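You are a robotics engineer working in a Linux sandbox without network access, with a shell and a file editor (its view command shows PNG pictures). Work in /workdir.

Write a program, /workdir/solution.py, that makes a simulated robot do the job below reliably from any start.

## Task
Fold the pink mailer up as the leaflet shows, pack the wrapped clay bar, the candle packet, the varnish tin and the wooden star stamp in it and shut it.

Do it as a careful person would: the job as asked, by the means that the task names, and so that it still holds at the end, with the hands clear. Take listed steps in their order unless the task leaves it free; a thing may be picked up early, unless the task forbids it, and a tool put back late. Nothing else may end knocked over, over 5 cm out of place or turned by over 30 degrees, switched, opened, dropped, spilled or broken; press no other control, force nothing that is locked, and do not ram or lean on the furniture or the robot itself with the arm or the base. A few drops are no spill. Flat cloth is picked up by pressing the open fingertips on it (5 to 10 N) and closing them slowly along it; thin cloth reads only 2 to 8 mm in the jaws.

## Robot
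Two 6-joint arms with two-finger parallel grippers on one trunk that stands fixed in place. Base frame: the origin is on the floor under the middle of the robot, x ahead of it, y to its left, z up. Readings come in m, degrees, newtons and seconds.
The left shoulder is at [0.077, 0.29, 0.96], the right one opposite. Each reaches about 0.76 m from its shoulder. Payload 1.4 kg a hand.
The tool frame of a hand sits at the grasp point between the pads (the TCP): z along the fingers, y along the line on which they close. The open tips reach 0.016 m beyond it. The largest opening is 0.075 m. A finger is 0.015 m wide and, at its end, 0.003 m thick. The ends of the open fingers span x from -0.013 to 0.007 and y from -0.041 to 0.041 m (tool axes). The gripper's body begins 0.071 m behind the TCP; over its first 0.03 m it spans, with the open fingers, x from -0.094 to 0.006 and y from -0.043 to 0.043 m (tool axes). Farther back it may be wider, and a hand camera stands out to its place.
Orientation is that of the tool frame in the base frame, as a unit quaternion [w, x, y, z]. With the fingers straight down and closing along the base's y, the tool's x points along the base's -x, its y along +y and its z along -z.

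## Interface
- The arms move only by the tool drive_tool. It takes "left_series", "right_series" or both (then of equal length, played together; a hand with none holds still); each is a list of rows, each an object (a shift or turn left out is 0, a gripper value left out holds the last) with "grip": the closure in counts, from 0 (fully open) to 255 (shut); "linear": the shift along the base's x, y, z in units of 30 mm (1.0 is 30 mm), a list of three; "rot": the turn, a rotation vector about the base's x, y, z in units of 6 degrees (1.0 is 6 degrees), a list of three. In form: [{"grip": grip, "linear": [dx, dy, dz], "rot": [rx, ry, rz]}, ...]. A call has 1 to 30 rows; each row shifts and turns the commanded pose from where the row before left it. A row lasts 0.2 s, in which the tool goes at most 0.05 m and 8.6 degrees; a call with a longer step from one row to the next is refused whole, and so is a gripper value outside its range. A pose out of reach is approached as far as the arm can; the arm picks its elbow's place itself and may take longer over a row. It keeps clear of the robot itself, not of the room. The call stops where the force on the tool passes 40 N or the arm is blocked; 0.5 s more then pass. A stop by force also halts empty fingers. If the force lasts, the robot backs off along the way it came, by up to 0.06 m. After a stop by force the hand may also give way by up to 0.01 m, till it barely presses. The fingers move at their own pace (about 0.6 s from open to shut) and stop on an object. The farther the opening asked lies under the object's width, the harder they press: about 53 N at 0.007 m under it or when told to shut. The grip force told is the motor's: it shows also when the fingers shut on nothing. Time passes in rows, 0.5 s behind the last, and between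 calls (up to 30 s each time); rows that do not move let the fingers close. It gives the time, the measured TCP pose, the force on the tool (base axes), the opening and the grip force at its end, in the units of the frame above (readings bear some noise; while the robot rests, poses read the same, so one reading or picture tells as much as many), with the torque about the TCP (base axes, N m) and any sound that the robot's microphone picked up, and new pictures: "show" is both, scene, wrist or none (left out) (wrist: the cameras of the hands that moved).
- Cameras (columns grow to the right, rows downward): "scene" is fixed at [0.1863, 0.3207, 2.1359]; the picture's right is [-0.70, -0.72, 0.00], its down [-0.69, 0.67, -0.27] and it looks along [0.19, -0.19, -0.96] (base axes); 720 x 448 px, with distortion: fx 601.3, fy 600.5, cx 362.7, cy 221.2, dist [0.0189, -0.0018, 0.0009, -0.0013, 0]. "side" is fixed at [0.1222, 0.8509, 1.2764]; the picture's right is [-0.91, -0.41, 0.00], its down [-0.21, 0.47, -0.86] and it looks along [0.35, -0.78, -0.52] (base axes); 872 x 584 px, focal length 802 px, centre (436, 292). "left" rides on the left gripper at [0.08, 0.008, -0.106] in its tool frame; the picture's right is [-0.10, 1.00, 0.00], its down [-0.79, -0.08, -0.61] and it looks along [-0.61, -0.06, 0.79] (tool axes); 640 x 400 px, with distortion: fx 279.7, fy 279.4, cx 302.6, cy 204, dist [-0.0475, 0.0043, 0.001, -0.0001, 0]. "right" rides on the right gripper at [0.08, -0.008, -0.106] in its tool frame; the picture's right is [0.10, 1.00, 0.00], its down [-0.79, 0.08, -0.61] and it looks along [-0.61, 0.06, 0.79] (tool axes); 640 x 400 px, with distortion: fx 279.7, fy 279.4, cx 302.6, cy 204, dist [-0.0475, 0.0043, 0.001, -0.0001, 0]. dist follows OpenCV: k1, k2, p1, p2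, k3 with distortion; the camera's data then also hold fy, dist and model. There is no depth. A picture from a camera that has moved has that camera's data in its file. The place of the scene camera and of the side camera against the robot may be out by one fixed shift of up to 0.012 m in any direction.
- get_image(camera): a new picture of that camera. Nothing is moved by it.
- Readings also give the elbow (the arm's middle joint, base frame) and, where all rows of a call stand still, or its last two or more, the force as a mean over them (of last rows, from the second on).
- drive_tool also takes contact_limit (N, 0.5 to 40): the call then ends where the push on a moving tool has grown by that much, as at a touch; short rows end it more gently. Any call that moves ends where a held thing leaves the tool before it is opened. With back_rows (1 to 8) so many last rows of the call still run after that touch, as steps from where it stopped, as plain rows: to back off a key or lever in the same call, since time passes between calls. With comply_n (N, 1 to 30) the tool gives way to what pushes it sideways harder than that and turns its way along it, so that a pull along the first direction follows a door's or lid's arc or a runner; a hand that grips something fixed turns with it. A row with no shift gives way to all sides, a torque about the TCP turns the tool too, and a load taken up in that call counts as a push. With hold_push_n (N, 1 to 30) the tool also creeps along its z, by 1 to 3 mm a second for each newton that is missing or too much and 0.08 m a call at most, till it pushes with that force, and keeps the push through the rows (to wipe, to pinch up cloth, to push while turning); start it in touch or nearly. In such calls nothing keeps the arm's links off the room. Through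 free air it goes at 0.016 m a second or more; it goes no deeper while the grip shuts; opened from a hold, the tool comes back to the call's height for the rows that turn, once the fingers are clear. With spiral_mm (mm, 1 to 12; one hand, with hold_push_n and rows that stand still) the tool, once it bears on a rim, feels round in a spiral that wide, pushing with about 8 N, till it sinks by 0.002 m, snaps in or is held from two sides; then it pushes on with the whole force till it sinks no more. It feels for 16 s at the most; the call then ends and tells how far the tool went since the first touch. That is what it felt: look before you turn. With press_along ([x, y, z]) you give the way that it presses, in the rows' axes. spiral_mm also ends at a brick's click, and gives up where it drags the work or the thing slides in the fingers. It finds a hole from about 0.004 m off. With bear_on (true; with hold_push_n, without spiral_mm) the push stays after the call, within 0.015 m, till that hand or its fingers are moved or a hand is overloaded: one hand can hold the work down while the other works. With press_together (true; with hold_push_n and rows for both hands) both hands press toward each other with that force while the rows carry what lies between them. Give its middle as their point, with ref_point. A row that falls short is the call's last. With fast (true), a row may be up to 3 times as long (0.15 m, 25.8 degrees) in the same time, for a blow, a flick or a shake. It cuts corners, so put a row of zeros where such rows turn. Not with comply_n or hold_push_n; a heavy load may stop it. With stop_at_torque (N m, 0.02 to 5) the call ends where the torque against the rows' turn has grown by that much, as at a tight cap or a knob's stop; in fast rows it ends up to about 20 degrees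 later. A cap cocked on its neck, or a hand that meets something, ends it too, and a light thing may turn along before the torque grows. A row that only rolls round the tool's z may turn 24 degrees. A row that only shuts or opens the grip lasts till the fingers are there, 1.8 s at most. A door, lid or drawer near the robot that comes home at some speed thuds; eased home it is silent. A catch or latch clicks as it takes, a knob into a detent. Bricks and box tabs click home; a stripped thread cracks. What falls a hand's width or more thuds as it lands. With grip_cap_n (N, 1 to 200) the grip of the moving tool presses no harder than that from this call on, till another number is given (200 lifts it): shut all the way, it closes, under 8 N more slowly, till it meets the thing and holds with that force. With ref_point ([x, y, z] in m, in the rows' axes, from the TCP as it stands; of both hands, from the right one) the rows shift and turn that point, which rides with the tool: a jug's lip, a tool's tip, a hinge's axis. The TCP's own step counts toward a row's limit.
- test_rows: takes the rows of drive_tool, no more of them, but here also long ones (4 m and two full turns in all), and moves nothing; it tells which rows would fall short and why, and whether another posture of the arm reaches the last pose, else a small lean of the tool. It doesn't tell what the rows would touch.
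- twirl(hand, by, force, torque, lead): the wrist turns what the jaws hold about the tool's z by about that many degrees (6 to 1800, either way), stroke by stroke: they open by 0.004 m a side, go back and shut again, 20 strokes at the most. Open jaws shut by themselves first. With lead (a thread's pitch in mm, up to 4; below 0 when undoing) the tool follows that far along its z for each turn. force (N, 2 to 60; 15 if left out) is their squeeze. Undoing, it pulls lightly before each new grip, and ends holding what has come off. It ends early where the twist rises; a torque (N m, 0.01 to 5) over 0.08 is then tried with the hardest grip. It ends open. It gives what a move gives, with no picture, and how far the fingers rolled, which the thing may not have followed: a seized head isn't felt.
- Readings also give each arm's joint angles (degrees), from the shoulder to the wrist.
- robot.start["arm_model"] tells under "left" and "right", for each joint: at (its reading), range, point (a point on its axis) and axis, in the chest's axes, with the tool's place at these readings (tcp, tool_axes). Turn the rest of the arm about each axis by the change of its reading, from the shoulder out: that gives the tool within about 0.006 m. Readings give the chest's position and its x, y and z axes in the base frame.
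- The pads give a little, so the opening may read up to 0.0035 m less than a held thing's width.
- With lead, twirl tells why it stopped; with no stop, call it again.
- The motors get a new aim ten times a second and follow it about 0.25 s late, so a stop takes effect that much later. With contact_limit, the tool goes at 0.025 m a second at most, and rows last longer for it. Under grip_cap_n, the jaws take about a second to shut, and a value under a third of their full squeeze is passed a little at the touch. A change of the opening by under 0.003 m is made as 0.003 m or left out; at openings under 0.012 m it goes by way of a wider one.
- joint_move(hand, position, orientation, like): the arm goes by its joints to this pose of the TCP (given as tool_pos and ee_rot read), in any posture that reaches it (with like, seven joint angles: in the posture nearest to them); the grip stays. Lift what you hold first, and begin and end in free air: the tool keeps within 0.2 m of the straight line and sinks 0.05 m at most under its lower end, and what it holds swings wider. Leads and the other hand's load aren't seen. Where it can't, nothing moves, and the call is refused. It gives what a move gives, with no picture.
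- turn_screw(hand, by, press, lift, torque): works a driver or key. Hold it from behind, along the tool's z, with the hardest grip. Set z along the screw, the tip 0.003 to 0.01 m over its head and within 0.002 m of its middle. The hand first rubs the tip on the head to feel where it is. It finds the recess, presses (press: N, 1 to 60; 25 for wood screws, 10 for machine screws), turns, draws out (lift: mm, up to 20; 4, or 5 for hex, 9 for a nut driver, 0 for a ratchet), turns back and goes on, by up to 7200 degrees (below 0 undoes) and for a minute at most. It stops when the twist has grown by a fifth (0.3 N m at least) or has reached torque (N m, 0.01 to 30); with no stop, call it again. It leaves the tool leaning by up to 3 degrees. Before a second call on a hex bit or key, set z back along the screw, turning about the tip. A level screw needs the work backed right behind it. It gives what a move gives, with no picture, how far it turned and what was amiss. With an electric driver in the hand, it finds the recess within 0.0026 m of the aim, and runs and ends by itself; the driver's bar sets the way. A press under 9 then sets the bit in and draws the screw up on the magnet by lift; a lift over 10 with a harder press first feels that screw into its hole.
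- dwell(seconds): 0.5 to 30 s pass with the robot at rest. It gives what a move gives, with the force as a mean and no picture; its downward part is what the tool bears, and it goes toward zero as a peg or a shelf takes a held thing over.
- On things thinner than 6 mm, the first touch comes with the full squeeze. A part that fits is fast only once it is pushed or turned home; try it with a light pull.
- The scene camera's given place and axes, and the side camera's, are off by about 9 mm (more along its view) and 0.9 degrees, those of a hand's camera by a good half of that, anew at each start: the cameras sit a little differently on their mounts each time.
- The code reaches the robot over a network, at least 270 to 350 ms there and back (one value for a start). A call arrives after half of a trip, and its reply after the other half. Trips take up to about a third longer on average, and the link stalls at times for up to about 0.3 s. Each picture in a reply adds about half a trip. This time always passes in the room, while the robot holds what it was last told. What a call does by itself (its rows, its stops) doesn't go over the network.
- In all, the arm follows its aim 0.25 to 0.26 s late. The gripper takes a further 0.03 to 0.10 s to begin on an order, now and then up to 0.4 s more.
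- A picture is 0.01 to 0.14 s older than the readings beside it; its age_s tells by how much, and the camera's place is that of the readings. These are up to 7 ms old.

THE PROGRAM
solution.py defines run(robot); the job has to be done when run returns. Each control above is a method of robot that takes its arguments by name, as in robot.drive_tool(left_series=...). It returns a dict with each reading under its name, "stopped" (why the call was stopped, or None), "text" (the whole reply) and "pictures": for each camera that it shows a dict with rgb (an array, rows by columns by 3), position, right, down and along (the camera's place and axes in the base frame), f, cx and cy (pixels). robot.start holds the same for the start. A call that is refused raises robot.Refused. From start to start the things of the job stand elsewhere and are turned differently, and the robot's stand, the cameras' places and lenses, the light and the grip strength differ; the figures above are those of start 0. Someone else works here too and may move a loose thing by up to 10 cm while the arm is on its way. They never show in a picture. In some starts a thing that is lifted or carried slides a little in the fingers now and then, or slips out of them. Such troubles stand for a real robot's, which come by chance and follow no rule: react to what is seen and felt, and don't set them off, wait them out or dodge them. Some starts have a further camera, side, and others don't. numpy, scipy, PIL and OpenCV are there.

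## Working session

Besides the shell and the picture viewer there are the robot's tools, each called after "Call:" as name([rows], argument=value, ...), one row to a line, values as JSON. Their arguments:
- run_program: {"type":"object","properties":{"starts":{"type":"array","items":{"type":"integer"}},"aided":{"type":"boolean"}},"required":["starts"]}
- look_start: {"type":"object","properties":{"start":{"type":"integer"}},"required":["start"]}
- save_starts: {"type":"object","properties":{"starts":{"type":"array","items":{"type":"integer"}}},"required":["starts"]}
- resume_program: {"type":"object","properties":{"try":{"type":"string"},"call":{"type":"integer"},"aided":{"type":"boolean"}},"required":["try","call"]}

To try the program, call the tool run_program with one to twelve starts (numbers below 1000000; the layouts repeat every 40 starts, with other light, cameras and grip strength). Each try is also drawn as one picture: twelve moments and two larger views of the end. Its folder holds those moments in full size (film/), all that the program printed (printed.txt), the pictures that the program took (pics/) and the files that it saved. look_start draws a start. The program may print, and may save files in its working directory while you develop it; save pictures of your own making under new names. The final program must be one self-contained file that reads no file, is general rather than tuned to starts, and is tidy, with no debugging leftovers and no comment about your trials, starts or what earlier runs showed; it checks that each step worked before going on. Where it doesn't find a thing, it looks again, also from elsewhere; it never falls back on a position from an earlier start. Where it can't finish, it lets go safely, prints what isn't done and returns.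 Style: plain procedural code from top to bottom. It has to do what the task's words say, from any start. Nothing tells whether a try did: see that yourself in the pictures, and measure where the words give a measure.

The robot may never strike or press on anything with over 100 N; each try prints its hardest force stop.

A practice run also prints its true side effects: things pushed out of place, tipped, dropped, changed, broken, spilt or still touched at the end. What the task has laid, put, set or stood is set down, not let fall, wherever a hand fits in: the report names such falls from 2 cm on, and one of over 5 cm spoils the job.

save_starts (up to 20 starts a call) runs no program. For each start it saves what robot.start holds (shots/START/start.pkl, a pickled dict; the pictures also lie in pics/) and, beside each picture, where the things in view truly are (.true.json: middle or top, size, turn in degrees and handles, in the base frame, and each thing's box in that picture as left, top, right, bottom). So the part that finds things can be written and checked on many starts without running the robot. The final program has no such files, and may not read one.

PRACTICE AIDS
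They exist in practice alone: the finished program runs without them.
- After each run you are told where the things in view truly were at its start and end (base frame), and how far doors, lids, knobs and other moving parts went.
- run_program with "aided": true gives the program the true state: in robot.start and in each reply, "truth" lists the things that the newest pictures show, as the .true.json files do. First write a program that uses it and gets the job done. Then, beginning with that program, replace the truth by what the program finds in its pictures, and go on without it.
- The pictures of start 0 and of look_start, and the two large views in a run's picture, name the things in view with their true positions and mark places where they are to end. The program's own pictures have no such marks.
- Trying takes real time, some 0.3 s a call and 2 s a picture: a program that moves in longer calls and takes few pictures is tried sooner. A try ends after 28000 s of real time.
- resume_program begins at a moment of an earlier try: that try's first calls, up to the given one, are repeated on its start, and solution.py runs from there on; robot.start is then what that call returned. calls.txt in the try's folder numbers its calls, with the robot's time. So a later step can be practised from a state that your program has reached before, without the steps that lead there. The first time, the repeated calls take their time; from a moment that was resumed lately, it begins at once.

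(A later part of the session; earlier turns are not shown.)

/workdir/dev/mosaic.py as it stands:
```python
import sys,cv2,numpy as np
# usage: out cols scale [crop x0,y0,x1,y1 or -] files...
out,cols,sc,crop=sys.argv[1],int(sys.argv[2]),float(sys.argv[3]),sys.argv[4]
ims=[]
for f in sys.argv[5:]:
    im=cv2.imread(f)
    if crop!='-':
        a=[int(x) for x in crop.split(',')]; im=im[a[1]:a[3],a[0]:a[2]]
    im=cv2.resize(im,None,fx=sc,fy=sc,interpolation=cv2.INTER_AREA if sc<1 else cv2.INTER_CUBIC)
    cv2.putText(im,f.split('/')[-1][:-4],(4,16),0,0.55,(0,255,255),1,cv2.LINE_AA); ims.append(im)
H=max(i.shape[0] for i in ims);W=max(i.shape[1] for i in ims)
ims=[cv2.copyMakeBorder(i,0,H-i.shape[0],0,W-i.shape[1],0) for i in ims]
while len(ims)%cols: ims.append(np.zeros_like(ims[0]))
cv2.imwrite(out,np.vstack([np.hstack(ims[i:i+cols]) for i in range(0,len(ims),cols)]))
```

View /workdir/tmp/a.png

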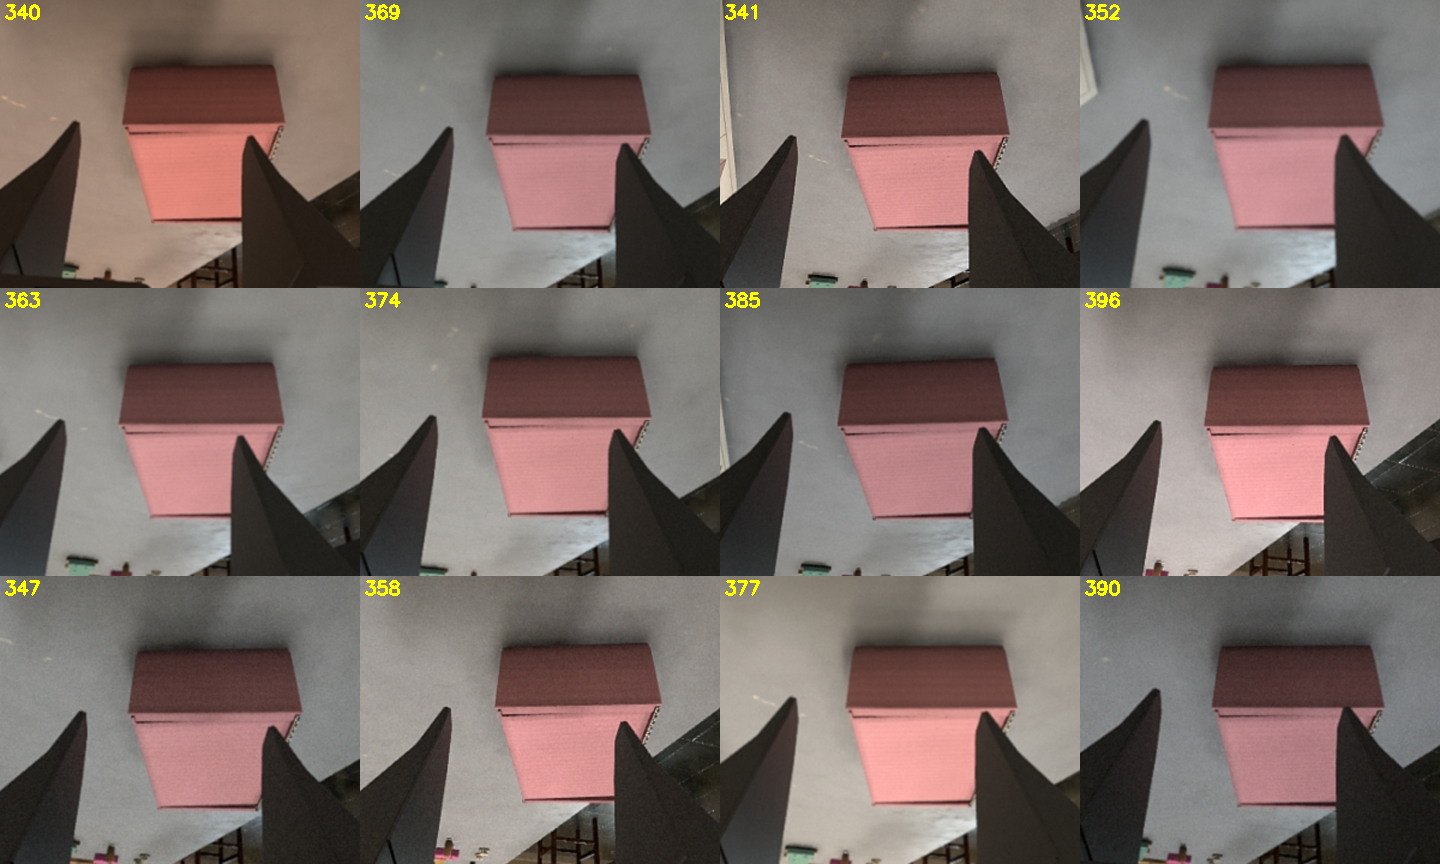

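View /workdir/tmp/b.png

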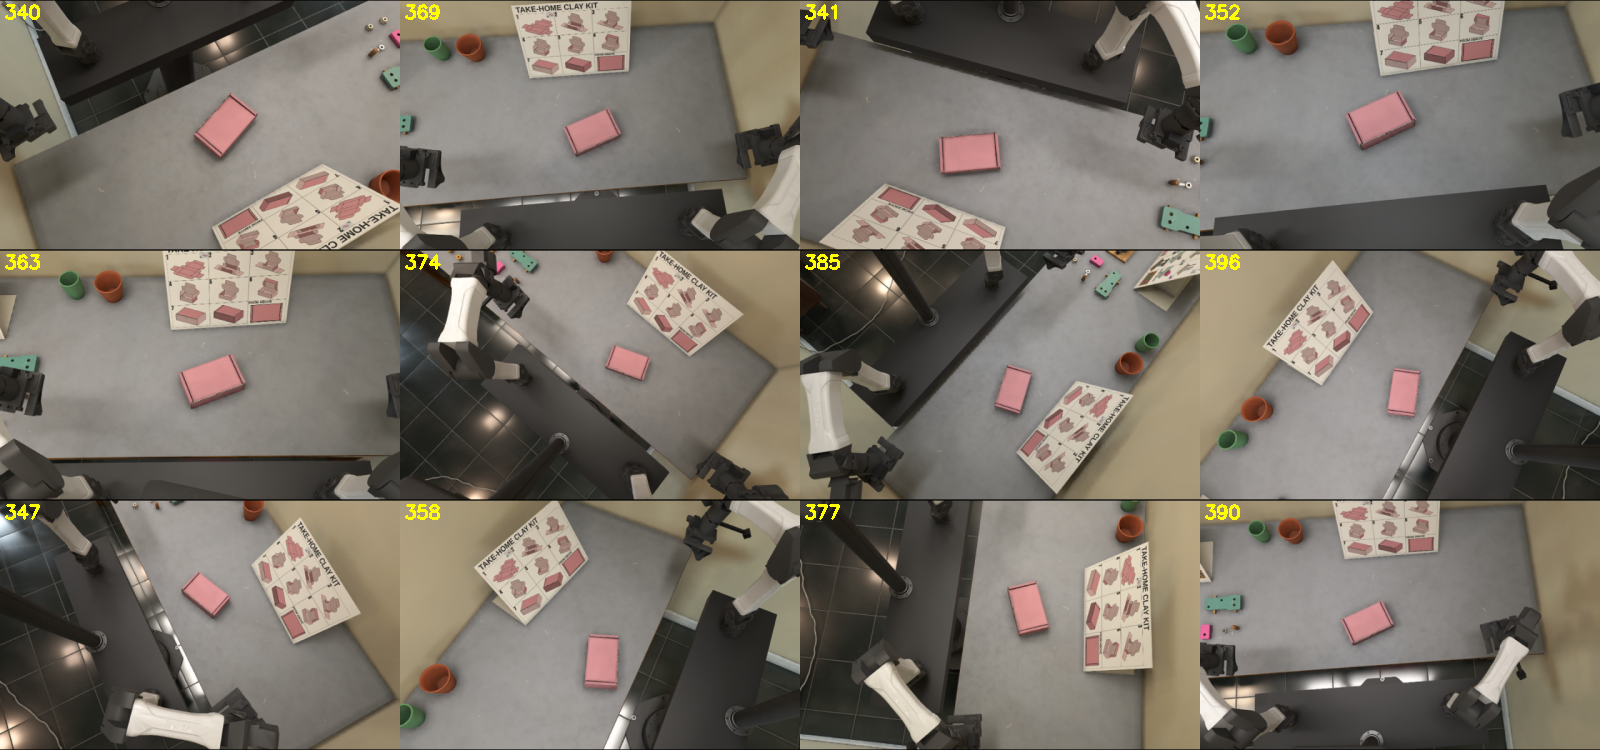

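```bash
cd /workdir && grep -n "^def " solution.py | sed -n 1,200p | awk -F'[:(]' '{printf "%s:%s  ",$1,$2}'; echo; sed -n '/^def pick_up/,/^def park/p' solution.py | head -150; sed -n '/^def clear_away/,$p' solution.py
```

```text
27:def other  33:def turn  37:def turn_of  41:def about_z  45:def wrap  49:def unit  53:def bearing  57:def square_up  62:def from_quaternion  67:def to_quaternion  73:def attitude  91:def read_joints  100:def set_up_arms  123:def chain  134:def solve  148:def sag  161:def true_pose  169:def camera_pose  175:def joints_for  192:def tip_now  196:def tip_meant  202:def to  210:def yield_of  216:def plan_leg  233:def leg_length  241:def move  262:def aim_for  271:def shift_between  275:def part_way  280:def row_between  285:def send  325:def cut_short  333:def call  344:def drive  348:def opening  352:def squeeze  356:def astray  360:def insist  365:def anchor  376:def learn_friction  388:def give_of  395:def force_short  401:def strive  409:def both_halves  435:def placed  440:def panel_poses  451:def flat  455:def speckle  466:def mailer_points  480:def item_outline  492:def beads  505:def balls  519:def surroundings  528:def clearances  538:def joint_steps  549:def find_route  581:def travel  592:def is_free  598:def back_off  626:def view_of  641:def with_colours  652:def hidden_by_arms  662:def table_colour  675:def look  679:def project  691:def sample  696:def fit  715:def along_edges  730:def rims  741:def draw  750:def silhouette  754:def meet_edges  784:def misses  789:def fit_camera  810:def pixel_size  814:def fit_mailer  833:def from_above  840:def is_pink  845:def is_table  849:def search_mailer  866:def disagreement  872:def side_parts  879:def try_creases  898:def chart  905:def cells  910:def places  914:def footprint  919:def find_table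  935:def find_leaflet  956:def on_level  963:def hulls_of  969:def find_item  1012:def find_fingertip  1028:def mounted  1032:def find_fingertips  1039:def without_picture  1043:def off_by  1048:def calibrate  1075:def stand_aside  1080:def viewpoint  1094:def glance  1107:def overviews  1115:def blank_in  1121:def find_blank  1130:def survey  1177:def recognise  1188:def inspect  1204:def check_unmoved  1219:def in_mailer  1223:def floor_under  1227:def is_packed  1231:def search_with  1236:def look_for  1262:def span_of  1269:def around_item  1276:def grips  1294:def pick_up  1326:def bearing_load  1332:def carry  1338:def set_down  1357:def plan_parking  1377:def park  1384:def plan_packing  1390:def put_in  1408:def work_with  1414:def at  1418:def along  1422:def facing  1426:def leaning  1432:def touch  1437:def fold  1441:def crease_torque  1446:def ray  1452:def pinch  1457:def let_go  1464:def short_of_leaflet  1471:def change_to  1476:def poses_between  1480:def station  1486:def plan_room  1504:def at_ease  1510:def pressing_pair  1522:def slide_blank  1548:def hold_down  1553:def scoop  1579:def astride  1584:def by_lid  1596:def front_pitch  1600:def by_front  1611:def take_lid  1628:def raise_front  1639:def raise_long_walls  1675:def take_hold  1681:def follow_hold  1687:def square_to  1696:def release  1707:def hold_by_front  1725:def shift_box  1739:def hold_at_station  1755:def fold_ear  1773:def nudge_back_wall  1782:def beside  1788:def raise_side  1801:def ears_of  1805:def fold_ears  1821:def bend_side  1836:def grip_lightly  1847:def clamp_ears  1868:def astride_side  1875:def roll_over  1886:def squeeze_home  1903:def seat_side  1909:def straddle_side  1916:def hold_by_side  1925:def hold_by_ears  1935:def lock_side  1978:def lid_lean  1982:def on_lid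  1988:def by_tuck  1997:def bend_tuck  2013:def leave_tuck  2020:def by_wing  2027:def fold_wing  2040:def leave_wing  2045:def fold_lid_flaps  2073:def prop  2082:def over_corner  2099:def guide_tuck_in  2128:def press_lid  2136:def shut_lid  2159:def get_ready  2174:def in_the_way  2178:def clear_away  2185:def lay_blank  2198:def pack  2212:def check_contents  2217:def persist  2235:def steps  2255:def run  
def pick_up(name, plan):
    """Look closely at a thing and grip it as the plan says; gives the hand and what the plan gave."""
    for attempt in range(4):
        hand, heading, pitch, goal = plan(name)
        expected = S["items"][name]
        view = glance(hand, around_item(name, expected, heading, pitch, 35, 45))
        item = find_item(view, name, expected, 130, floor_under(expected), attempt < 2)
        if item is None:
            stand_aside(hand)
            look_for(name)
            continue
        S["items"][name] = item
        alike = {"varnish tin": 1e-6, "star stamp": 90}.get(name, 180)
        twist = (item[2] - expected[2] + alike / 2) % alike - alike / 2
        if np.linalg.norm(item[:2] - expected[:2]) < 20 and abs(twist) < 15:
            break
    else:
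        raise Setback("the " + name + " is not where it was seen")
    way, span = around_item(name, item, heading + twist, pitch), span_of(name, item, heading + twist)
    tip = way["tip"] + SIDESTEPS[S["landings"] % len(SIDESTEPS)] * way["axes"][:, 1]
    drive(hand, to(tip + 22 * UP, way["axes"], way["width"]), step=12, rest=1)
    drive(hand, to(tip - 0.7 * astray(hand) * [1, 1, 0]), step=6, rest=2)
    S["landings"] = S["landings"] + 1 if astray(hand)[2] >= 7 else 0
    insist(S["landings"] == 0, "a finger has landed on the " + name)
    drive(hand, to(width=min(span + 8, OPEN)), rest=1)
    drive(hand, to(width=0), rest=7, grip_cap_n=15)
    insist(opening(hand) > ITEMS[name][1] - 6, "the jaws have missed the " + name)
    from_item = (tip_now(hand)[0] - placed(item, [0, 0, floor_under(item)])) @ about_z(heading + twist)
    S["load"] = (name, from_item * [1, 0, 1], pitch, wrap(item[2] - heading - twist), opening(hand))
    return hand, goal


def bearing_load(goal, lift, **manner):
    """A waypoint with the gripped thing so far above a place, given with the hand's heading."""
    _, from_item, pitch, _, _ = S["load"]
    return to(placed(goal, from_item + lift * UP), attitude(goal[2], pitch), **manner)


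def carry(hand, way, lift=CARRY):
    name, _, _, _, width = S["load"]
    drive(hand, [to(tip_meant(hand)[0] + lift * UP, step=12)] + way, step=22, rest=1)
    insist(opening(hand) > width - 12, "the " + name + " has slipped out of the jaws")


def set_down(hand, goal):
    """Lower the gripped thing till it rests; where it meets something on the way, try a little to either side."""
    name, _, _, twist, width = S["load"]
    drift, aside = np.r_[0.7 * astray(hand)[:2], 0], about_z(goal[2])[:, 0] * np.sign(in_mailer(goal)[1])
    for goal in goal + np.outer([0, 9, -9, 0], aside):
        drive(hand, [bearing_load(goal - drift, floor_under(goal) + lift, push=-push * UP, step=step)
                     for lift, push, step in ((24, 0, 6), (6, 0, 6), (-1, 2, 3))], rest=2)
        if astray(hand)[2] < 9:
            break
        drive(hand, to(tip_meant(hand)[0] + 28 * UP), step=8)
    else:
        raise Setback("the " + name + " does not come to rest")
    drive(hand, to(), rest=1)
    drive(hand, to(width=min(width + 11, OPEN)), rest=3, grip_cap_n=200)
    S["load"] = None
    drive(hand, to(tip_meant(hand)[0] + 85 * UP), step=12)
    S["items"][name] = goal + [0, 0, twist]


def plan_parking(name):
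    """A grip on a thing, and a bare place out of the way to which it can be carried and taken again from."""
    item = S["items"][name]
    spots = places((S["bare"] > 62) & (S["out of the way"] > 48))
    spots = spots[(spots % 20 == [10, 0]).all(1)]
    for neighbour in set(S["items"]) - {name}:
        spots = spots[np.linalg.norm(spots - S["items"][neighbour][:2], axis=1) > 100]
    for hand, heading, pitch in islice(grips(name, item, False), 12):
        shoulder, around = S[hand]["point"][0][:2], surroundings(hand, name)
        best = np.array([np.clip(340 + 3 * pitch, S["edge"] + 60, 480), 380 * SIDE[hand]])
        for spot in sorted(spots, key=lambda p: np.linalg.norm(p - best) + 0.3 * np.linalg.norm(p - item[:2]))[:120:3]:
            for swing in wrap(bearing(spot - shoulder) - heading) + np.array([45, -45, 0]):
                change = np.r_[spot - item[:2], swing]
                stages = (around_item(name, item + k * change, heading + k * swing, pitch, lift)
                          for k, lift in [(1, 0), (1, 85)] + [(k, CARRY) for k in np.arange(0.1, 1, 0.1)])
                if abs(swing) < 170 and all(is_free(hand, way, around, 3) for way in stages) and any(grips(name, item + change, True)):
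                    return hand, heading, pitch, np.r_[spot, heading + swing]
    raise Setback("there is no way to move the " + name)


def park(name):
def clear_away(name):
    look_for(name)
    if in_the_way(name):
        park(name)
        insist(not in_the_way(name), "the " + name + " is still in the way")


def lay_blank():
    stand_aside(*HANDS)
    inspect(other(S["first"]))
    for _ in range(7):
        if np.abs(change_to(S["sideways"]) / [12, 25, 6]).max() < 1:
            stand_aside(*HANDS)
            survey()
            return
        slide_blank(S["sideways"])
        inspect(other(S["first"]))
    raise Setback("the blank does not slide into place")


def pack(name):
    look_for(name)
    if not is_packed(name):
        if not any(grips(name, S["items"][name], True)):
            park(name)
        hand = plan_packing(name)[0]
        stand_aside(other(hand))
        inspect(hand, "lid", seek=False)
        put_in(name)
        stand_aside(hand)
        look_for(name)
        insist(is_packed(name), "the " + name + " does not lie clear of the walls")


def check_contents():
    for name in ITEMS:
        pack(name)


def persist(creases, step, *arguments):
    """Do a step; after a setback let go, look at the mailer and the creases that the step bends, and try anew."""
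    for attempt in range(1, TRIES + 1):
        try:
            if attempt > 1 or S["adrift"] and not S["holder"]:
                stand_aside(*HANDS)
                anchor()
            if attempt > 1 and S["scene"]:
                inspect("left", *creases)
                stand_aside("left")
            return step(*arguments)
        except Setback as trouble:
            print("Setback:", trouble)
            back_off()
            if attempt == TRIES:
                raise


def steps():
    """What each step is for, the creases that it bends, and the step itself."""
    yield "find the mailer and the things", [], get_ready
    for name in ITEMS:
        yield "move the " + name + " out of the way", [], clear_away, name
    yield "lay the blank in reach", [], lay_blank
    yield "raise the front and back walls", ["back", "lid", "front"], raise_long_walls
    sides = other(S.get("first", "left")), S.get("first", "left")
    for side in sides:
        yield "fold the " + side + " ears in", ["back", *ears_of(side)], fold_ears, side
        yield "bend the " + side + " flap up", ["back", side + " wall"], bend_side, side
    for side, walls in zip(sides, (["back", "front"], [])):
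        yield "roll and lock the " + side + " wall", walls + side_parts(side), lock_side, side
    for name in ITEMS:
        yield "pack the " + name, [], pack, name
    yield "see that all four things are in", [], check_contents
    yield "fold the lid's flaps", ["lid", "tuck", "left wing", "right wing"], fold_lid_flaps
    yield "shut the lid", ["lid", "tuck"], shut_lid


def run(robot):
    set_up_arms(robot)
    to_do, outcome = steps(), "The mailer is folded, packed and shut."
    for what, *step in to_do:
        try:
            persist(*step)
        except Setback:
            outcome = "Not done: " + "; ".join([what] + [later[0] for later in to_do])
    for hand in HANDS:
        with suppress(Setback):
            stand_aside(hand)
    print(outcome)
```

```bash
cd /workdir && head -c 600 runs/106_start369/calls.txt; echo; awk '{print}' runs/106_start369/calls.txt | cut -c1-150 | sed -n 1,140p | grep -v test_rows | head -90
```

```text
1 0.9 s joint_move
2 1.9 s joint_move
3 5.0 s drive_tool
4 6.8 s drive_tool
5 7.1 s get_image
6 7.9 s get_image
7 12.3 s drive_tool
8 13.3 s drive_tool
9 14.5 s drive_tool
10 17.5 s drive_tool
11 18.6 s drive_tool
12 19.8 s drive_tool
13 23.1 s drive_tool
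14 24.3 s drive_tool
15 25.5 s drive_tool
16 28.3 s drive_tool
17 29.4 s drive_tool
18 30.6 s drive_tool
19 33.4 s drive_tool
20 34.5 s drive_tool
21 35.6 s drive_tool
22 36.9 s drive_tool
23 39.7 s drive_tool
24 40.7 s drive_tool
25 41.9 s drive_tool
26 44.6 s drive_tool
27 45.6 s drive_tool
28 46.8 s drive_tool
29 47.6 s get_image
30 52.7 s
1 0.9 s joint_move
2 1.9 s joint_move
3 5.0 s drive_tool
4 6.8 s drive_tool
5 7.1 s get_image
6 7.9 s get_image
7 12.3 s drive_tool
8 13.3 s drive_tool
9 14.5 s drive_tool
10 17.5 s drive_tool
11 18.6 s drive_tool
12 19.8 s drive_tool
13 23.1 s drive_tool
14 24.3 s drive_tool
15 25.5 s drive_tool
16 28.3 s drive_tool
17 29.4 s drive_tool
18 30.6 s drive_tool
19 33.4 s drive_tool
20 34.5 s drive_tool
21 35.6 s drive_tool
22 36.9 s drive_tool
23 39.7 s drive_tool
24 40.7 s drive_tool
25 41.9 s drive_tool
26 44.6 s drive_tool
27 45.6 s drive_tool
28 46.8 s drive_tool
29 47.6 s get_image
30 52.7 s drive_tool
31 56.2 s drive_tool
32 57.2 s drive_tool
33 58.4 s drive_tool
34 61.6 s drive_tool
35 62.7 s drive_tool
36 63.9 s drive_tool
37 65.0 s drive_tool
38 68.4 s drive_tool
39 69.4 s drive_tool
40 70.7 s drive_tool
41 74.0 s drive_tool
42 75.0 s drive_tool
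43 76.2 s drive_tool
44 79.3 s drive_tool
45 80.4 s drive_tool
46 81.5 s drive_tool
47 82.8 s drive_tool
48 83.9 s drive_tool
49 87.0 s drive_tool
50 88.1 s drive_tool
51 89.3 s drive_tool
52 90.4 s drive_tool
53 93.5 s drive_tool
54 94.5 s drive_tool
55 95.7 s drive_tool
56 96.9 s drive_tool
57 98.1 s drive_tool
58 99.2 s get_image
59 103.9 s drive_tool
60 105.0 s get_image
61 108.1 s drive_tool
62 109.1 s drive_tool
63 110.3 s drive_tool
64 112.9 s drive_tool
65 115.4 s drive_tool
66 116.4 s drive_tool
67 117.7 s drive_tool
68 120.3 s drive_tool
69 121.7 s get_image
70 124.7 s drive_tool
71 125.7 s drive_tool
72 126.9 s drive_tool
73 129.1 s drive_tool
74 131.2 s drive_tool
75 132.4 s drive_tool
76 134.8 s drive_tool
77 137.9 s drive_tool
78 140.8 s drive_tool
79 142.0 s drive_tool
80 143.6 s drive_tool
81 146.1 s drive_tool
82 146.4 s get_image
83 147.0 s get_image
84 150.4 s drive_tool
85 151.5 s drive_tool
86 152.7 s drive_tool
87 153.9 s drive_tool
88 155.1 s drive_tool
89 158.3 s drive_tool
90 158.6 s get_image
```

```bash
cd /workdir && grep -n "^TRIES\|TRIES =" solution.py; sed -n '/^def find_item/,/^def find_fingertip/p;/^def viewpoint/,/^def overviews/p;/^def search_with/,/^def pick_up/p' solution.py; ls runs/106_start369/pics/*.png | head -60 | xargs -n1 basename | tr '\n' ' '; grep get_image runs/106_start369/calls.txt | head -50 | tr '\n' ';'
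```

```text
2156:TRIES = 5
def find_item(view, name, near, within, floor=0.0, upright=True):
    """The pose of a thing that the picture shows whole, no further than that from a place; or None.

    One that need not be upright is known by its colour and rough size alone."""
    tint, labelled = np.array(ITEMS[name][4]), ITEMS[name][5]
    strength = view["tint"] @ tint * (view["grey"] > 22)
    strength *= strength > 0.85 * np.linalg.norm(view["tint"], axis=2)
    patches = [(hull, coloured) for coloured in (strength > 0.12, strength > 0.24) for hull in hulls_of(coloured)]
    shape, best = np.vstack([flat(item_outline(name)) + (floor + z) * UP for z in ITEMS[name][2:4]]), (np.inf, None)
    for hull, coloured in patches:
        middle = on_level(view, (hull.min(0) + hull.max(0)) / 2, floor + 12)
        on_leaflet = cdist(np.linspace(view["pose"][0], middle, 120), S["fixtures"]).min() < 16
        if np.linalg.norm(middle[:2] - near[:2]) > within or middle[0] < 120 or on_leaflet:
            continue
        expected = cv2.contourArea(cv2.convexHull(project(view, placed([*middle[:2], 0], shape)).astype(np.float32)))
        patch = cv2.fillConvexPoly(np.zeros_like(view["hidden"]), hull, 1) > 0
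        filled, vivid = coloured[patch].mean(), np.percentile(strength[patch] * view["grey"][patch], 90) > 13
        if upright:
            likely = 0.5 < cv2.contourArea(hull) / expected < 1.8 and (filled < 0.9 if labelled else filled > 0.7)
        else:
            likely = 0.4 < cv2.contourArea(hull) / expected < 1.5 and all(
                np.linalg.norm(item[:2] - middle[:2]) > 18 for known, item in S["items"].items() if known != name)
        if not (likely and vivid):
            continue
        spans = (hull @ COMPASS.T).max(0) + 0.3
        pixel = np.linalg.norm(middle - view["pose"][0]) / view["focus"][0]

        def errors(x):
            return np.r_[(project(view, placed(x, shape)) @ COMPASS.T).max(0) + x[3] - spans, 2 * x[3], 0.003 * x[2]]
        start = min(([*middle[:2], angle, 0] for angle in range(-90, 90, 15)), key=lambda x: np.square(errors(x)).sum())
        x = fit(errors, start, 4, 1.0, 2)[0]
        misfit = np.sqrt(np.mean(errors(x) ** 2)) / (0.7 + 1.0 / pixel)
        if misfit < (1 if upright else 5):
            best = min(best, (misfit + np.linalg.norm(x[:2] - near[:2]) / 500, x[:3]), key=lambda found: found[0])
    return best[1]


# ---------------------------------------------------------------- calibration

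FINGER_CORNERS = np.array([[6.3, -39.0, 15.8], [6.3, 39.0, 15.8]])
FLAT_RIM = rims(panel_poses((0, 0, 0), {}), [0, 0, 1e5])[0] - TABLE * UP


def find_fingertip(grey, guess):
def viewpoint(hand, target, heading, pitch, roll, distance):
    """A waypoint from which the hand's camera sees the target, or None."""
    arm, around = S[hand], surroundings(hand)
    axes = attitude(bearing(target - arm["point"][0]) + heading * SIDE[hand], pitch, roll * SIDE[hand])
    tip = target - distance * axes @ arm["mount"][1][:, 2] - axes @ (arm["mount"][0] - TIP)
    tip[2] = max(tip[2], TABLE + 55)
    tip[0] += max(0, 260 - (tip + axes @ (arm["mount"][0] - TIP))[0])
    for inward in (0, 40, 80):
        way = to(tip + inward * unit(np.r_[arm["point"][0][:2] - tip[:2], 0]), axes, OPEN, free=True)
        if is_free(hand, way, around, 20):
            return way
    return None


def glance(hand, way):
    """Move a hand and take its camera's picture there."""
    drive(hand, way, rest=1)
    for _ in range(4):
        before = read_joints(hand)
        drive(hand, to(), show="wrist")
        if np.abs(read_joints(hand) - before).max() < 0.12:
            break
    if not S["adrift"]:
        learn_friction(hand)
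    return view_of(hand, S["reply"]["pictures"][hand]) if hand in S["reply"]["pictures"] else look(hand)


def overviews(hand, target, stances=OVERVIEWS):
def search_with(hand, target, stances=OVERVIEWS):
    stand_aside(other(hand))
    yield from overviews(hand, target, stances)


def look_for(name, views=None):
    """Find a thing in the pictures at hand, or else with the hands' cameras, wherever it has got to.

    The walls may hide part of a packed thing; it is enough to see the rest where it was laid."""
    near, known = S["items"].get(name, S["box"]), name in S["items"]
    inside, tried = known and floor_under(near), []
    targets = [placed(near, [0, 0, 0])] + [np.array([x, y, TABLE]) for x in (380, 600) for y in (330, -330)]
    searches = [search_with("left" if target[1] > 0 else "right", target) for target in targets]
    for hand in HANDS if near[1] > S["box"][1] else HANDS[::-1]:
        searches.insert(0 if inside else 1, search_with(hand, placed(near if inside else S["box"], [0, 0, 0]), INSIDE_VIEWS))
    for count, view in enumerate(chained(views or [look("scene")], *searches)):
        item = find_item(view, name, near, 130 if inside and count < 4 else 560)
        if item is not None:
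            S["items"][name] = item
            return
        item = find_item(view, name, near, 450, upright=False) if known else None
        if item is not None:
            if is_packed(name) and np.linalg.norm(item[:2] - near[:2]) < 12:
                return
            tried.append(item)
    tried = np.reshape(tried, (-1, 3))
    agreeing = (cdist(tried[:, :2], tried[:, :2]) < 12).sum(1)
    insist(agreeing.max(initial=0) > 1, "the " + name + " is not in sight")
    S["items"][name] = tried[agreeing.argmax()]


def span_of(name, item, heading):
    """How wide a thing is between the pads of a hand with this heading."""
    outline = item_outline(name) @ about_z(item[2] - heading)[:2, :2].T
    rim = np.linspace(outline, np.roll(outline, 1, 0), 40).reshape(-1, 2)
    return np.ptp(rim[np.abs(rim[:, 0]) < 8, 1])


def around_item(name, item, heading, pitch, lift=0.0, back=0.0):
    """A waypoint with the open jaws on either side of a thing, or so far above and back from there."""
    axes, slant = attitude(heading, pitch), np.sin(np.radians(pitch))
    tip = placed([*item[:2], heading], [5 * slant, 0, floor_under(item) + 7 + 4 * abs(slant) + lift])
    return to(tip - back * axes[:, 2], axes, min(span_of(name, item, heading) + (14 if floor_under(item) else 28), OPEN), free=back > 0)


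def grips(name, item, for_packing):
    """The ways to take a thing, best first, each as hand, heading and pitch."""
    oblong, options = ITEMS[name][0] > ITEMS[name][1], []
    turns = range(0, 360, 15) if name == "varnish tin" else (90, 270) if for_packing and oblong else range(0, 360, 90)
    skews, pitches = ([0], [PACKED[name][2]]) if for_packing else ([0, -20, 20, -40, 40], [20, 5, 35, -12, 44, 52, -28])
    for hand, quarter, skew, pitch in product(HANDS, turns, skews, pitches):
        heading, way = item[2] + quarter + skew, item[:2] - S[hand]["point"][0][:2]
        off = abs(wrap(heading - bearing(way)))
        if off < 112 and np.linalg.norm(way) < 720 and (span := span_of(name, item, heading)) < 64:
            options.append((off / 60 + abs(pitch - 20) / 25 + abs(skew) / 10 + (span > 50)
                            + abs(item[1] - 300 * SIDE[hand]) / 100, hand, heading, pitch))
    around = {hand: surroundings(hand, name) for hand in HANDS}
    for _, hand, heading, pitch in sorted(options):
        if all(is_free(hand, around_item(name, item, heading, pitch, *off), around[hand], -4 if floor_under(item) else 3)
               for off in ((0, 0), (CARRY, 0), (35, 45))):
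            yield hand, heading, pitch


def pick_up(name, plan):
000_left.png 000_right.png 000_scene.png 000_side.png 006_scene.png 007_scene.png 009_left.png 011_left.png 013_left.png 015_left.png 017_left.png 019_left.png 021_left.png 023_left.png 025_left.png 027_left.png 028_left.png 031_left.png 032_left.png 034_left.png 036_left.png 037_scene.png 041_right.png 042_right.png 045_right.png 046_right.png 048_right.png 050_right.png 052_right.png 054_right.png 056_right.png 058_right.png 060_right.png 061_right.png 062_right.png 065_right.png 066_right.png 067_right.png 070_right.png 071_right.png 072_right.png 073_right.png 074_scene.png 076_scene.png 078_left.png 079_left.png 083_right.png 084_right.png 087_scene.png 089_left.png 090_left.png 103_left.png 104_scene.png 106_left.png 107_left.png 108_left.png 109_left.png 112_scene.png 114_left.png 115_left.png 5 7.1 s get_image;6 7.9 s get_image;29 47.6 s get_image;58 99.2 s get_image;60 105.0 s get_image;69 121.7 s get_image;82 146.4 s get_image;83 147.0 s get_image;90 158.6 s get_image;97 170.2 s get_image;103 180.6 s get_image;108 189.8 s get_image;118 203.1 s get_image;120 207.6 s get_image;125 216.8 s get_image;131 227.3 s get_image;136 236.5 s get_image;141 245.9 s get_image;151 259.4 s get_image;153 263.7 s get_image;160 275.5 s get_image;165 284.6 s get_image;172 296.3 s get_image;178 306.6 s get_image;188 320.2 s get_image;190 324.6 s get_image;191 325.1 s get_image;205 351.2 s get_image;206 351.8 s get_image;225 383.4 s get_image;227 387.8 s get_image;251 426.9 s get_image;253 431.3 s get_image;278 474.0 s get_image;280 478.4 s get_image;293 504.8 s get_image;299 514.3 s get_image;306 530.6 s get_image;309 537.0 s get_image;333 582.0 s get_image;358 633.3 s get_image;360 639.5 s get_image;392 723.3 s get_image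;398 734.5 s get_image;410 759.6 s get_image;420 777.5 s get_image;434 804.1 s get_image;437 812.3 s get_image;448 830.2 s get_image;462 863.9 s get_image;
```

```bash
cd /workdir && P=runs/106_start369/pics; ls $P/*.png | sed -n 61,130p | xargs -n1 basename | tr '\n' ' '; python3 dev/mosaic.py tmp/a.png 4 0.62 - $P/087_scene.png $P/089_left.png $P/090_left.png $P/103_left.png $P/104_scene.png $P/106_left.png $P/107_left.png $P/108_left.png $P/109_left.png $P/112_scene.png $P/114_left.png $P/115_left.png; sed -n '/^def in_the_way/,/^def clear_away/p;/^def park/,/^def plan_packing/p' solution.py
```

```text
116_left.png 117_left.png 120_scene.png 122_left.png 123_left.png 124_left.png 127_scene.png 129_left.png 130_left.png 132_scene.png 141_left.png 142_left.png 143_scene.png 145_scene.png 147_left.png 148_left.png 150_scene.png 152_left.png 153_left.png 154_left.png 156_scene.png 158_left.png 159_left.png 161_scene.png 163_left.png 164_left.png 166_scene.png 174_left.png 175_left.png 177_scene.png 179_scene.png 181_left.png 182_left.png 183_left.png 184_left.png 186_scene.png 188_left.png 189_left.png 191_scene.png 193_left.png 194_left.png 195_left.png 196_left.png 198_scene.png 200_left.png 201_left.png 202_left.png 204_scene.png 212_left.png 213_left.png 214_scene.png 216_scene.png 217_scene.png 219_right.png 220_right.png 221_right.png 232_right.png 233_scene.png 235_right.png 236_right.png 237_right.png 251_left.png 252_left.png 253_scene.png 255_scene.png 257_right.png 258_right.png 259_right.png 260_right.png 278_left.png def park(name):
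    hand, goal = pick_up(name, plan_parking)
    carry(hand, [bearing_load(goal, CARRY), bearing_load(goal, 26, step=8)])
    set_down(hand, goal)
    look_for(name, [look(hand)])


def plan_packing(name):
def in_the_way(name):
    return S["out of the way"][tuple(cells(S["items"][name])[::-1])] < 36 or not any(grips(name, S["items"][name], True))


def clear_away(name):
```

View /workdir/tmp/a.png

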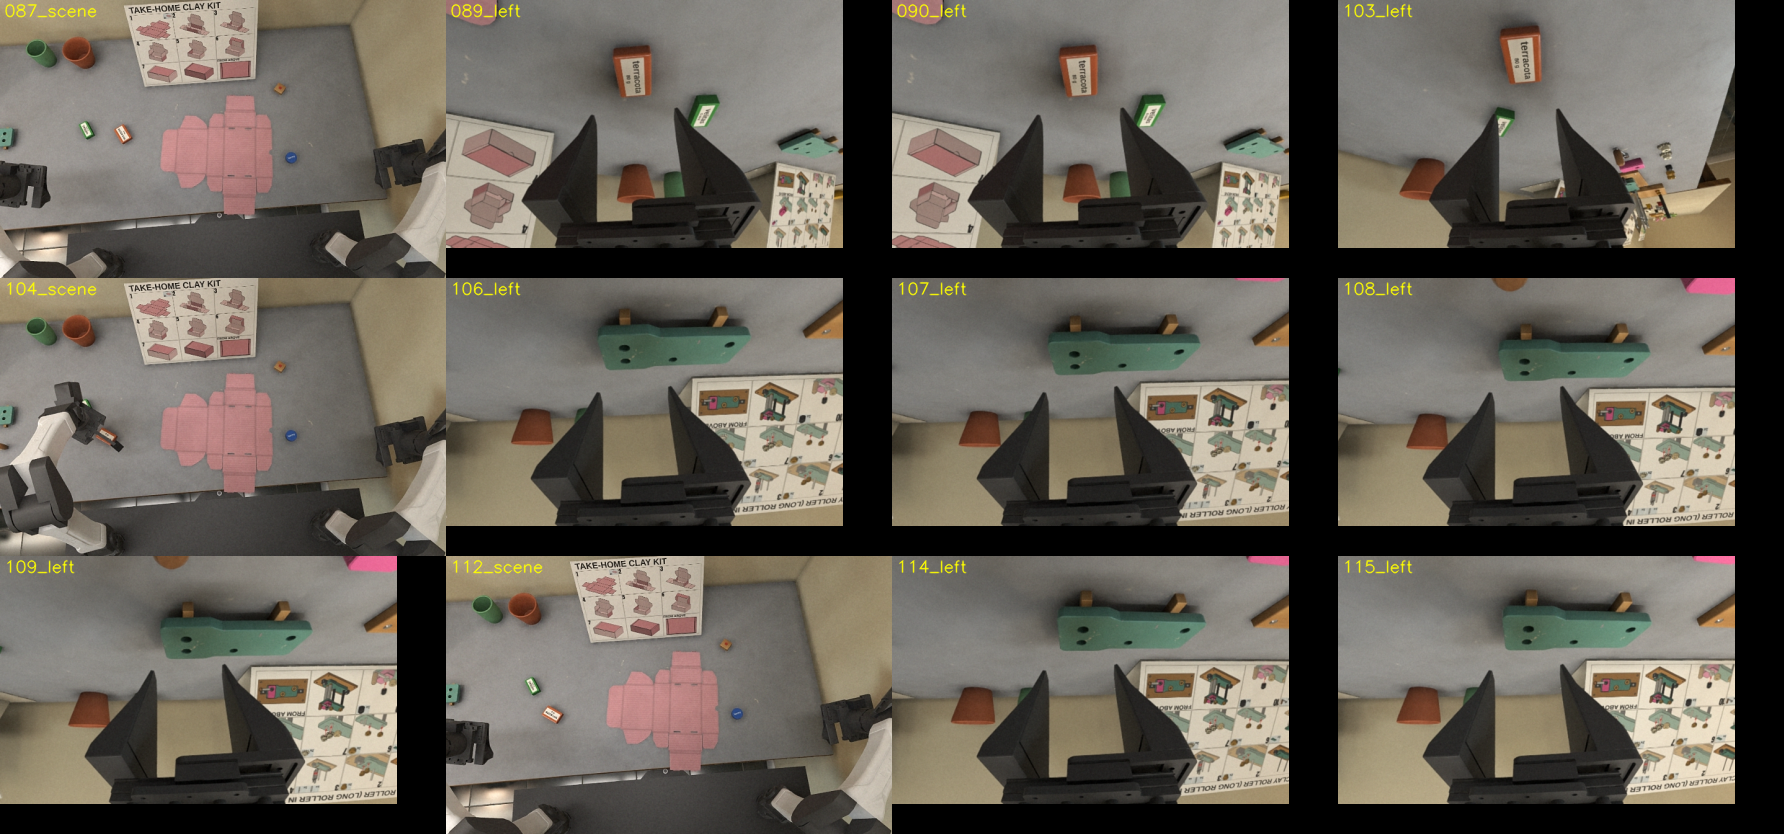

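```bash
cd /workdir; sed -n '/^def view_of/,/^def sample/p;/^def hulls_of/,/^def find_item/p;/^def stand_aside/,/^def viewpoint/p;/^def survey/,/^def recognise/p;/^def put_in/,/^def work_with/p;/^def get_ready/,/^def in_the_way/p' solution.py; grep -n "^ITEMS" -A7 solution.py; grep -n "look_for(" solution.py; cat runs/106_start369/pics/104_scene.json; P=runs/106_start369/pics; python3 dev/mosaic.py tmp/a.png 4 0.62 - $P/143_scene.png $P/166_scene.png $P/174_left.png $P/177_scene.png $P/204_scene.png $P/212_left.png $P/213_left.png $P/214_scene.png $P/216_scene.png $P/217_scene.png $P/219_right.png $P/232_right.png $P/233_scene.png $P/235_right.png $P/251_left.png $P/253_scene.png
```

```text
def view_of(name, picture):
    """A picture with its lens, and the best known place and axes of its camera."""
    view = dict(name=name, rgb=picture["rgb"], lens=np.array(picture.get("dist", [0.0] * 5)),
                focus=np.array([picture["f"], picture.get("fy", picture["f"])]),
                centre=np.array([picture["cx"], picture["cy"]]))
    if name in HANDS:
        view["q"] = read_joints(name)
        view["pose"] = camera_pose(S[name], view["q"])
    else:
        view["pose"] = S["scene"] or (
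            np.array(picture["position"]) * 1000, square_up(np.c_[picture["right"], picture["down"], picture["along"]]))
    view["hidden"] = hidden_by_arms(view)
    return with_colours(view)


def with_colours(view):
    smooth = cv2.GaussianBlur(view["rgb"].astype(np.float32), (0, 0), 0.7) + 3
    smooth *= table_colour(view, smooth) ** -1 * 128
    red, green, blue = np.moveaxis(smooth, 2, 0)
    view.update(pink=red - green, grey=smooth.mean(2), tint=np.log(np.dstack([red, blue]) / green[..., None]))
    clear = (view["grey"] > 60) & (view["tint"][..., 0] < 0.13) & (view["hidden"] == 0)
    view["pinkness"] = is_pink(view).astype(np.float32) - clear     # 0 on what may hide the mailer
    view["near pink"] = cv2.dilate(is_pink(view).astype(np.uint8), np.ones((3, 3)))
    return view


def hidden_by_arms(view):
    mask = np.zeros(view["rgb"].shape[:2], np.uint8)
    for hand in HANDS:
        for *centre, radius in balls(S[hand], read_joints(hand), S["reply"][hand + "_width"] * 1000) if hand != view["name"] else []:
            ahead = (centre - view["pose"][0]) @ view["pose"][1]
            if ahead[2] > max(40, 0.5 * np.hypot(*ahead[:2])):
                cv2.circle(mask, project(view, centre).astype(int).tolist(), int((radius + 12) * view["focus"][0] / ahead[2]), 1, -1)
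    return mask


def table_colour(view, rgb):
    """The usual colour of the bare table in a picture; all colours are taken relative to it."""
    spots = np.mgrid[300:640:8, -520:520:8, TABLE:TABLE + 1].reshape(3, -1).T
    pixels = project(view, spots)[None]
    colours = sample(rgb, pixels)[0][sample(view["hidden"], pixels, 1)[0] == 0]
    red, green = colours[:, 0], colours[:, 1]
    plain = (colours.min(1) > 45) & (red < 1.3 * green)
    for chosen in (plain & (red < 251) & (green > 0.6 * np.percentile(np.r_[green, 0], 80)), plain):
        if chosen.sum() > 30:
            return np.median(colours[chosen], 0)
    return np.full(3, 128, np.float32)


def look(name):
    return view_of(name, call("get_image", camera=name)["pictures"][name])


def project(view, points, pose=None):
    place, axes = pose or view["pose"]
    c = (np.asarray(points, float) - place) @ axes
    depth = np.maximum(c[..., 2], 1.0)
    x, y = c[..., 0] / depth, c[..., 1] / depth
    k1, k2, p1, p2 = view["lens"][:4]
    r = np.minimum(x * x + y * y, 4.0)
    k = 1 + k1 * r + k2 * r * r
    return np.stack([x * k + 2 * p1 * x * y + p2 * (r + 2 * x * x),
                     y * k + p1 * (r + 2 * y * y) + 2 * p2 * x * y], -1) * view["focus"] + view["centre"]


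def sample(image, pixels, outside=0.0):
def hulls_of(mask):
    joined = cv2.morphologyEx(mask.astype(np.uint8), cv2.MORPH_CLOSE, np.ones((5, 5)))
    hulls = [cv2.convexHull(contour)[:, 0] for contour in cv2.findContours(joined, cv2.RETR_EXTERNAL, cv2.CHAIN_APPROX_SIMPLE)[0]]
    return [hull for hull in hulls if cv2.contourArea(hull) > 50]


def find_item(view, name, near, within, floor=0.0, upright=True):
def stand_aside(*hands):
    for hand in hands:
        travel(hand, to(np.array([260.0, 470.0 * SIDE[hand], 980.0]), attitude(-10 * SIDE[hand], 15)))


def viewpoint(hand, target, heading, pitch, roll, distance):
def survey():
    """Look at the flat blank from many sides, to learn its pose and the errors of the arms and cameras."""
    sightings, views, scenes, box = [], [], [], S["box"]
    before = blank_in(look("scene"))
    calibrate([], box)
    for hand in HANDS:
        own = []
        for stance in SURVEY:
            way = viewpoint(hand, placed(box, [0, 40, 0]), *stance)
            if way is None:
                continue
            own.append(glance(hand, way))
            known = sum(view["name"] == hand for view, _, _ in S["sightings"] + sightings)
            spread = np.array([2, 2, 2, 6, 6, 6]) if known > 1 else np.array([5, 5, 5, 20, 20, 20])
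            seen = fit_camera(own[-1], box, (30, 20, 12, 6, 3, 3), spread)
            if seen is None and not known:
                guess = search_mailer(own[-1], {}, box, range(-15, 20, 5))
                seen = fit_camera(own[-1], guess, (30, 20, 12, 6, 3, 3), spread)
                box = guess if seen else box
            if seen:
                sightings.append((own[-1], seen[1], None))
                box = calibrate(sightings, box)
        pixels = find_fingertips(hand, own) if own else None
        if pixels is not None:
            S["fingertips"][hand] = (without_picture(own[0]), pixels)
        scenes.append(look("scene"))
        stand_aside(hand)
        views += own
    sightings = [(view, met, None) for view, met, _ in sightings if np.mean(off_by(view, met, box) ** 2) < 2.5 ** 2]
    for hand in HANDS:
        insist(sum(view["name"] == hand for view, _, _ in S["sightings"] + sightings) > 3, "the " + hand + " camera does not find the blank")
    box = calibrate(sightings, box)
    scene = look("scene")
    after = blank_in(scene)
    insist(before is None or after is None or np.linalg.norm(after[:2] - before[:2]) < 4, "the blank has been moved")
    S["box"] = box
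    S["sightings"] += [(without_picture(view), met, box) for view, met, _ in sightings]
    for view in views:
        view["pose"] = camera_pose(S[view["name"]], view["q"])
    if after is not None:
        scene["pose"] = (scene["pose"][0] + np.r_[box[:2] - after[:2], 0], scene["pose"][1])
    seen = fit_camera(scene, box, (20, 12, 6, 3, 3), np.array([1.0, 1.0, 1.0, 15, 15, 15]))
    insist(seen, "the scene camera does not find the blank")
    S["scene"] = seen[0]
    return [dict(view, pose=S["scene"]) for view in [scene] + scenes] + views


def recognise(views, doubtful, turns, seek):
def put_in(name):
    """Carry a thing low to the side of the box, over its wall and to its place; see that the box is still there."""
    hand, goal = pick_up(name, plan_packing)
    gate = [np.r_[placed(S["box"], [-SIDE[hand] * x, -10, 0])[:2], goal[2]] for x in (215, 145)]
    if floor_under(S["items"][name]):
        carry(hand, [bearing_load(goal, 30, step=10)])
    else:
        carry(hand, [bearing_load(gate[0], CARRY + 4)])
        check_unmoved()
        carry(hand, [bearing_load(gate[1], 80), bearing_load(goal, 80), bearing_load(goal, 30, step=10)], 0)
    set_down(hand, goal)


# ---------------------------------------------------------------- handling the card

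CORNER = np.array([6.0, 0.0, 0.0])      # the corner of the shut fingertips that leads when they are pitched


def work_with(hand):
def get_ready():
    anchor()
    stand_aside(*HANDS)
    find_blank()
    views = survey()
    insist(any(find_leaflet(view, S["box"]) for view in views), "the leaflet is not in sight")
    for hand in HANDS:
        views += islice(overviews(hand, np.array([300.0, 430.0 * SIDE[hand], TABLE]), DOWN_VIEWS), 1)
        stand_aside(hand)
    for name in ITEMS:
        look_for(name, views)
    find_table(views, S["box"])
    plan_room()


def in_the_way(name):
474:ITEMS = {"clay bar": (62, 40, 1, 18, (0.72, -0.7), True),
475-         "candle packet": (60, 30, 1, 18, (-0.68, -0.73), True),
476-         "varnish tin": (39, 39, 12, 19, (-0.72, 0.7), False),
477-         "star stamp": (34, 34, 1, 18, (0.55, -0.83), False)}
478-
479-
480-def item_outline(name):
481-    half = np.array(ITEMS[name][:2]) / 2
1236:def look_for(name, views=None):
1303:            look_for(name)
1381:    look_for(name, [look(hand)])
2169:        look_for(name, views)
2179:    look_for(name)
2199:    look_for(name)
2208:        look_for(name)
{"position": [0.1458, -0.0067, 1.8124], "right": [-0.0722, -0.9974, 0.0], "down": [-0.9537, 0.069, -0.2928], "along": [0.2921, -0.0211, -0.9562], "f": 501.6, "cx": 362.7, "cy": 221.2, "fy": 501.0, "dist": [0.0189, -0.0018, 0.0009, -0.0013, 0], "model": "radial", "age_s": 0.041}
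```

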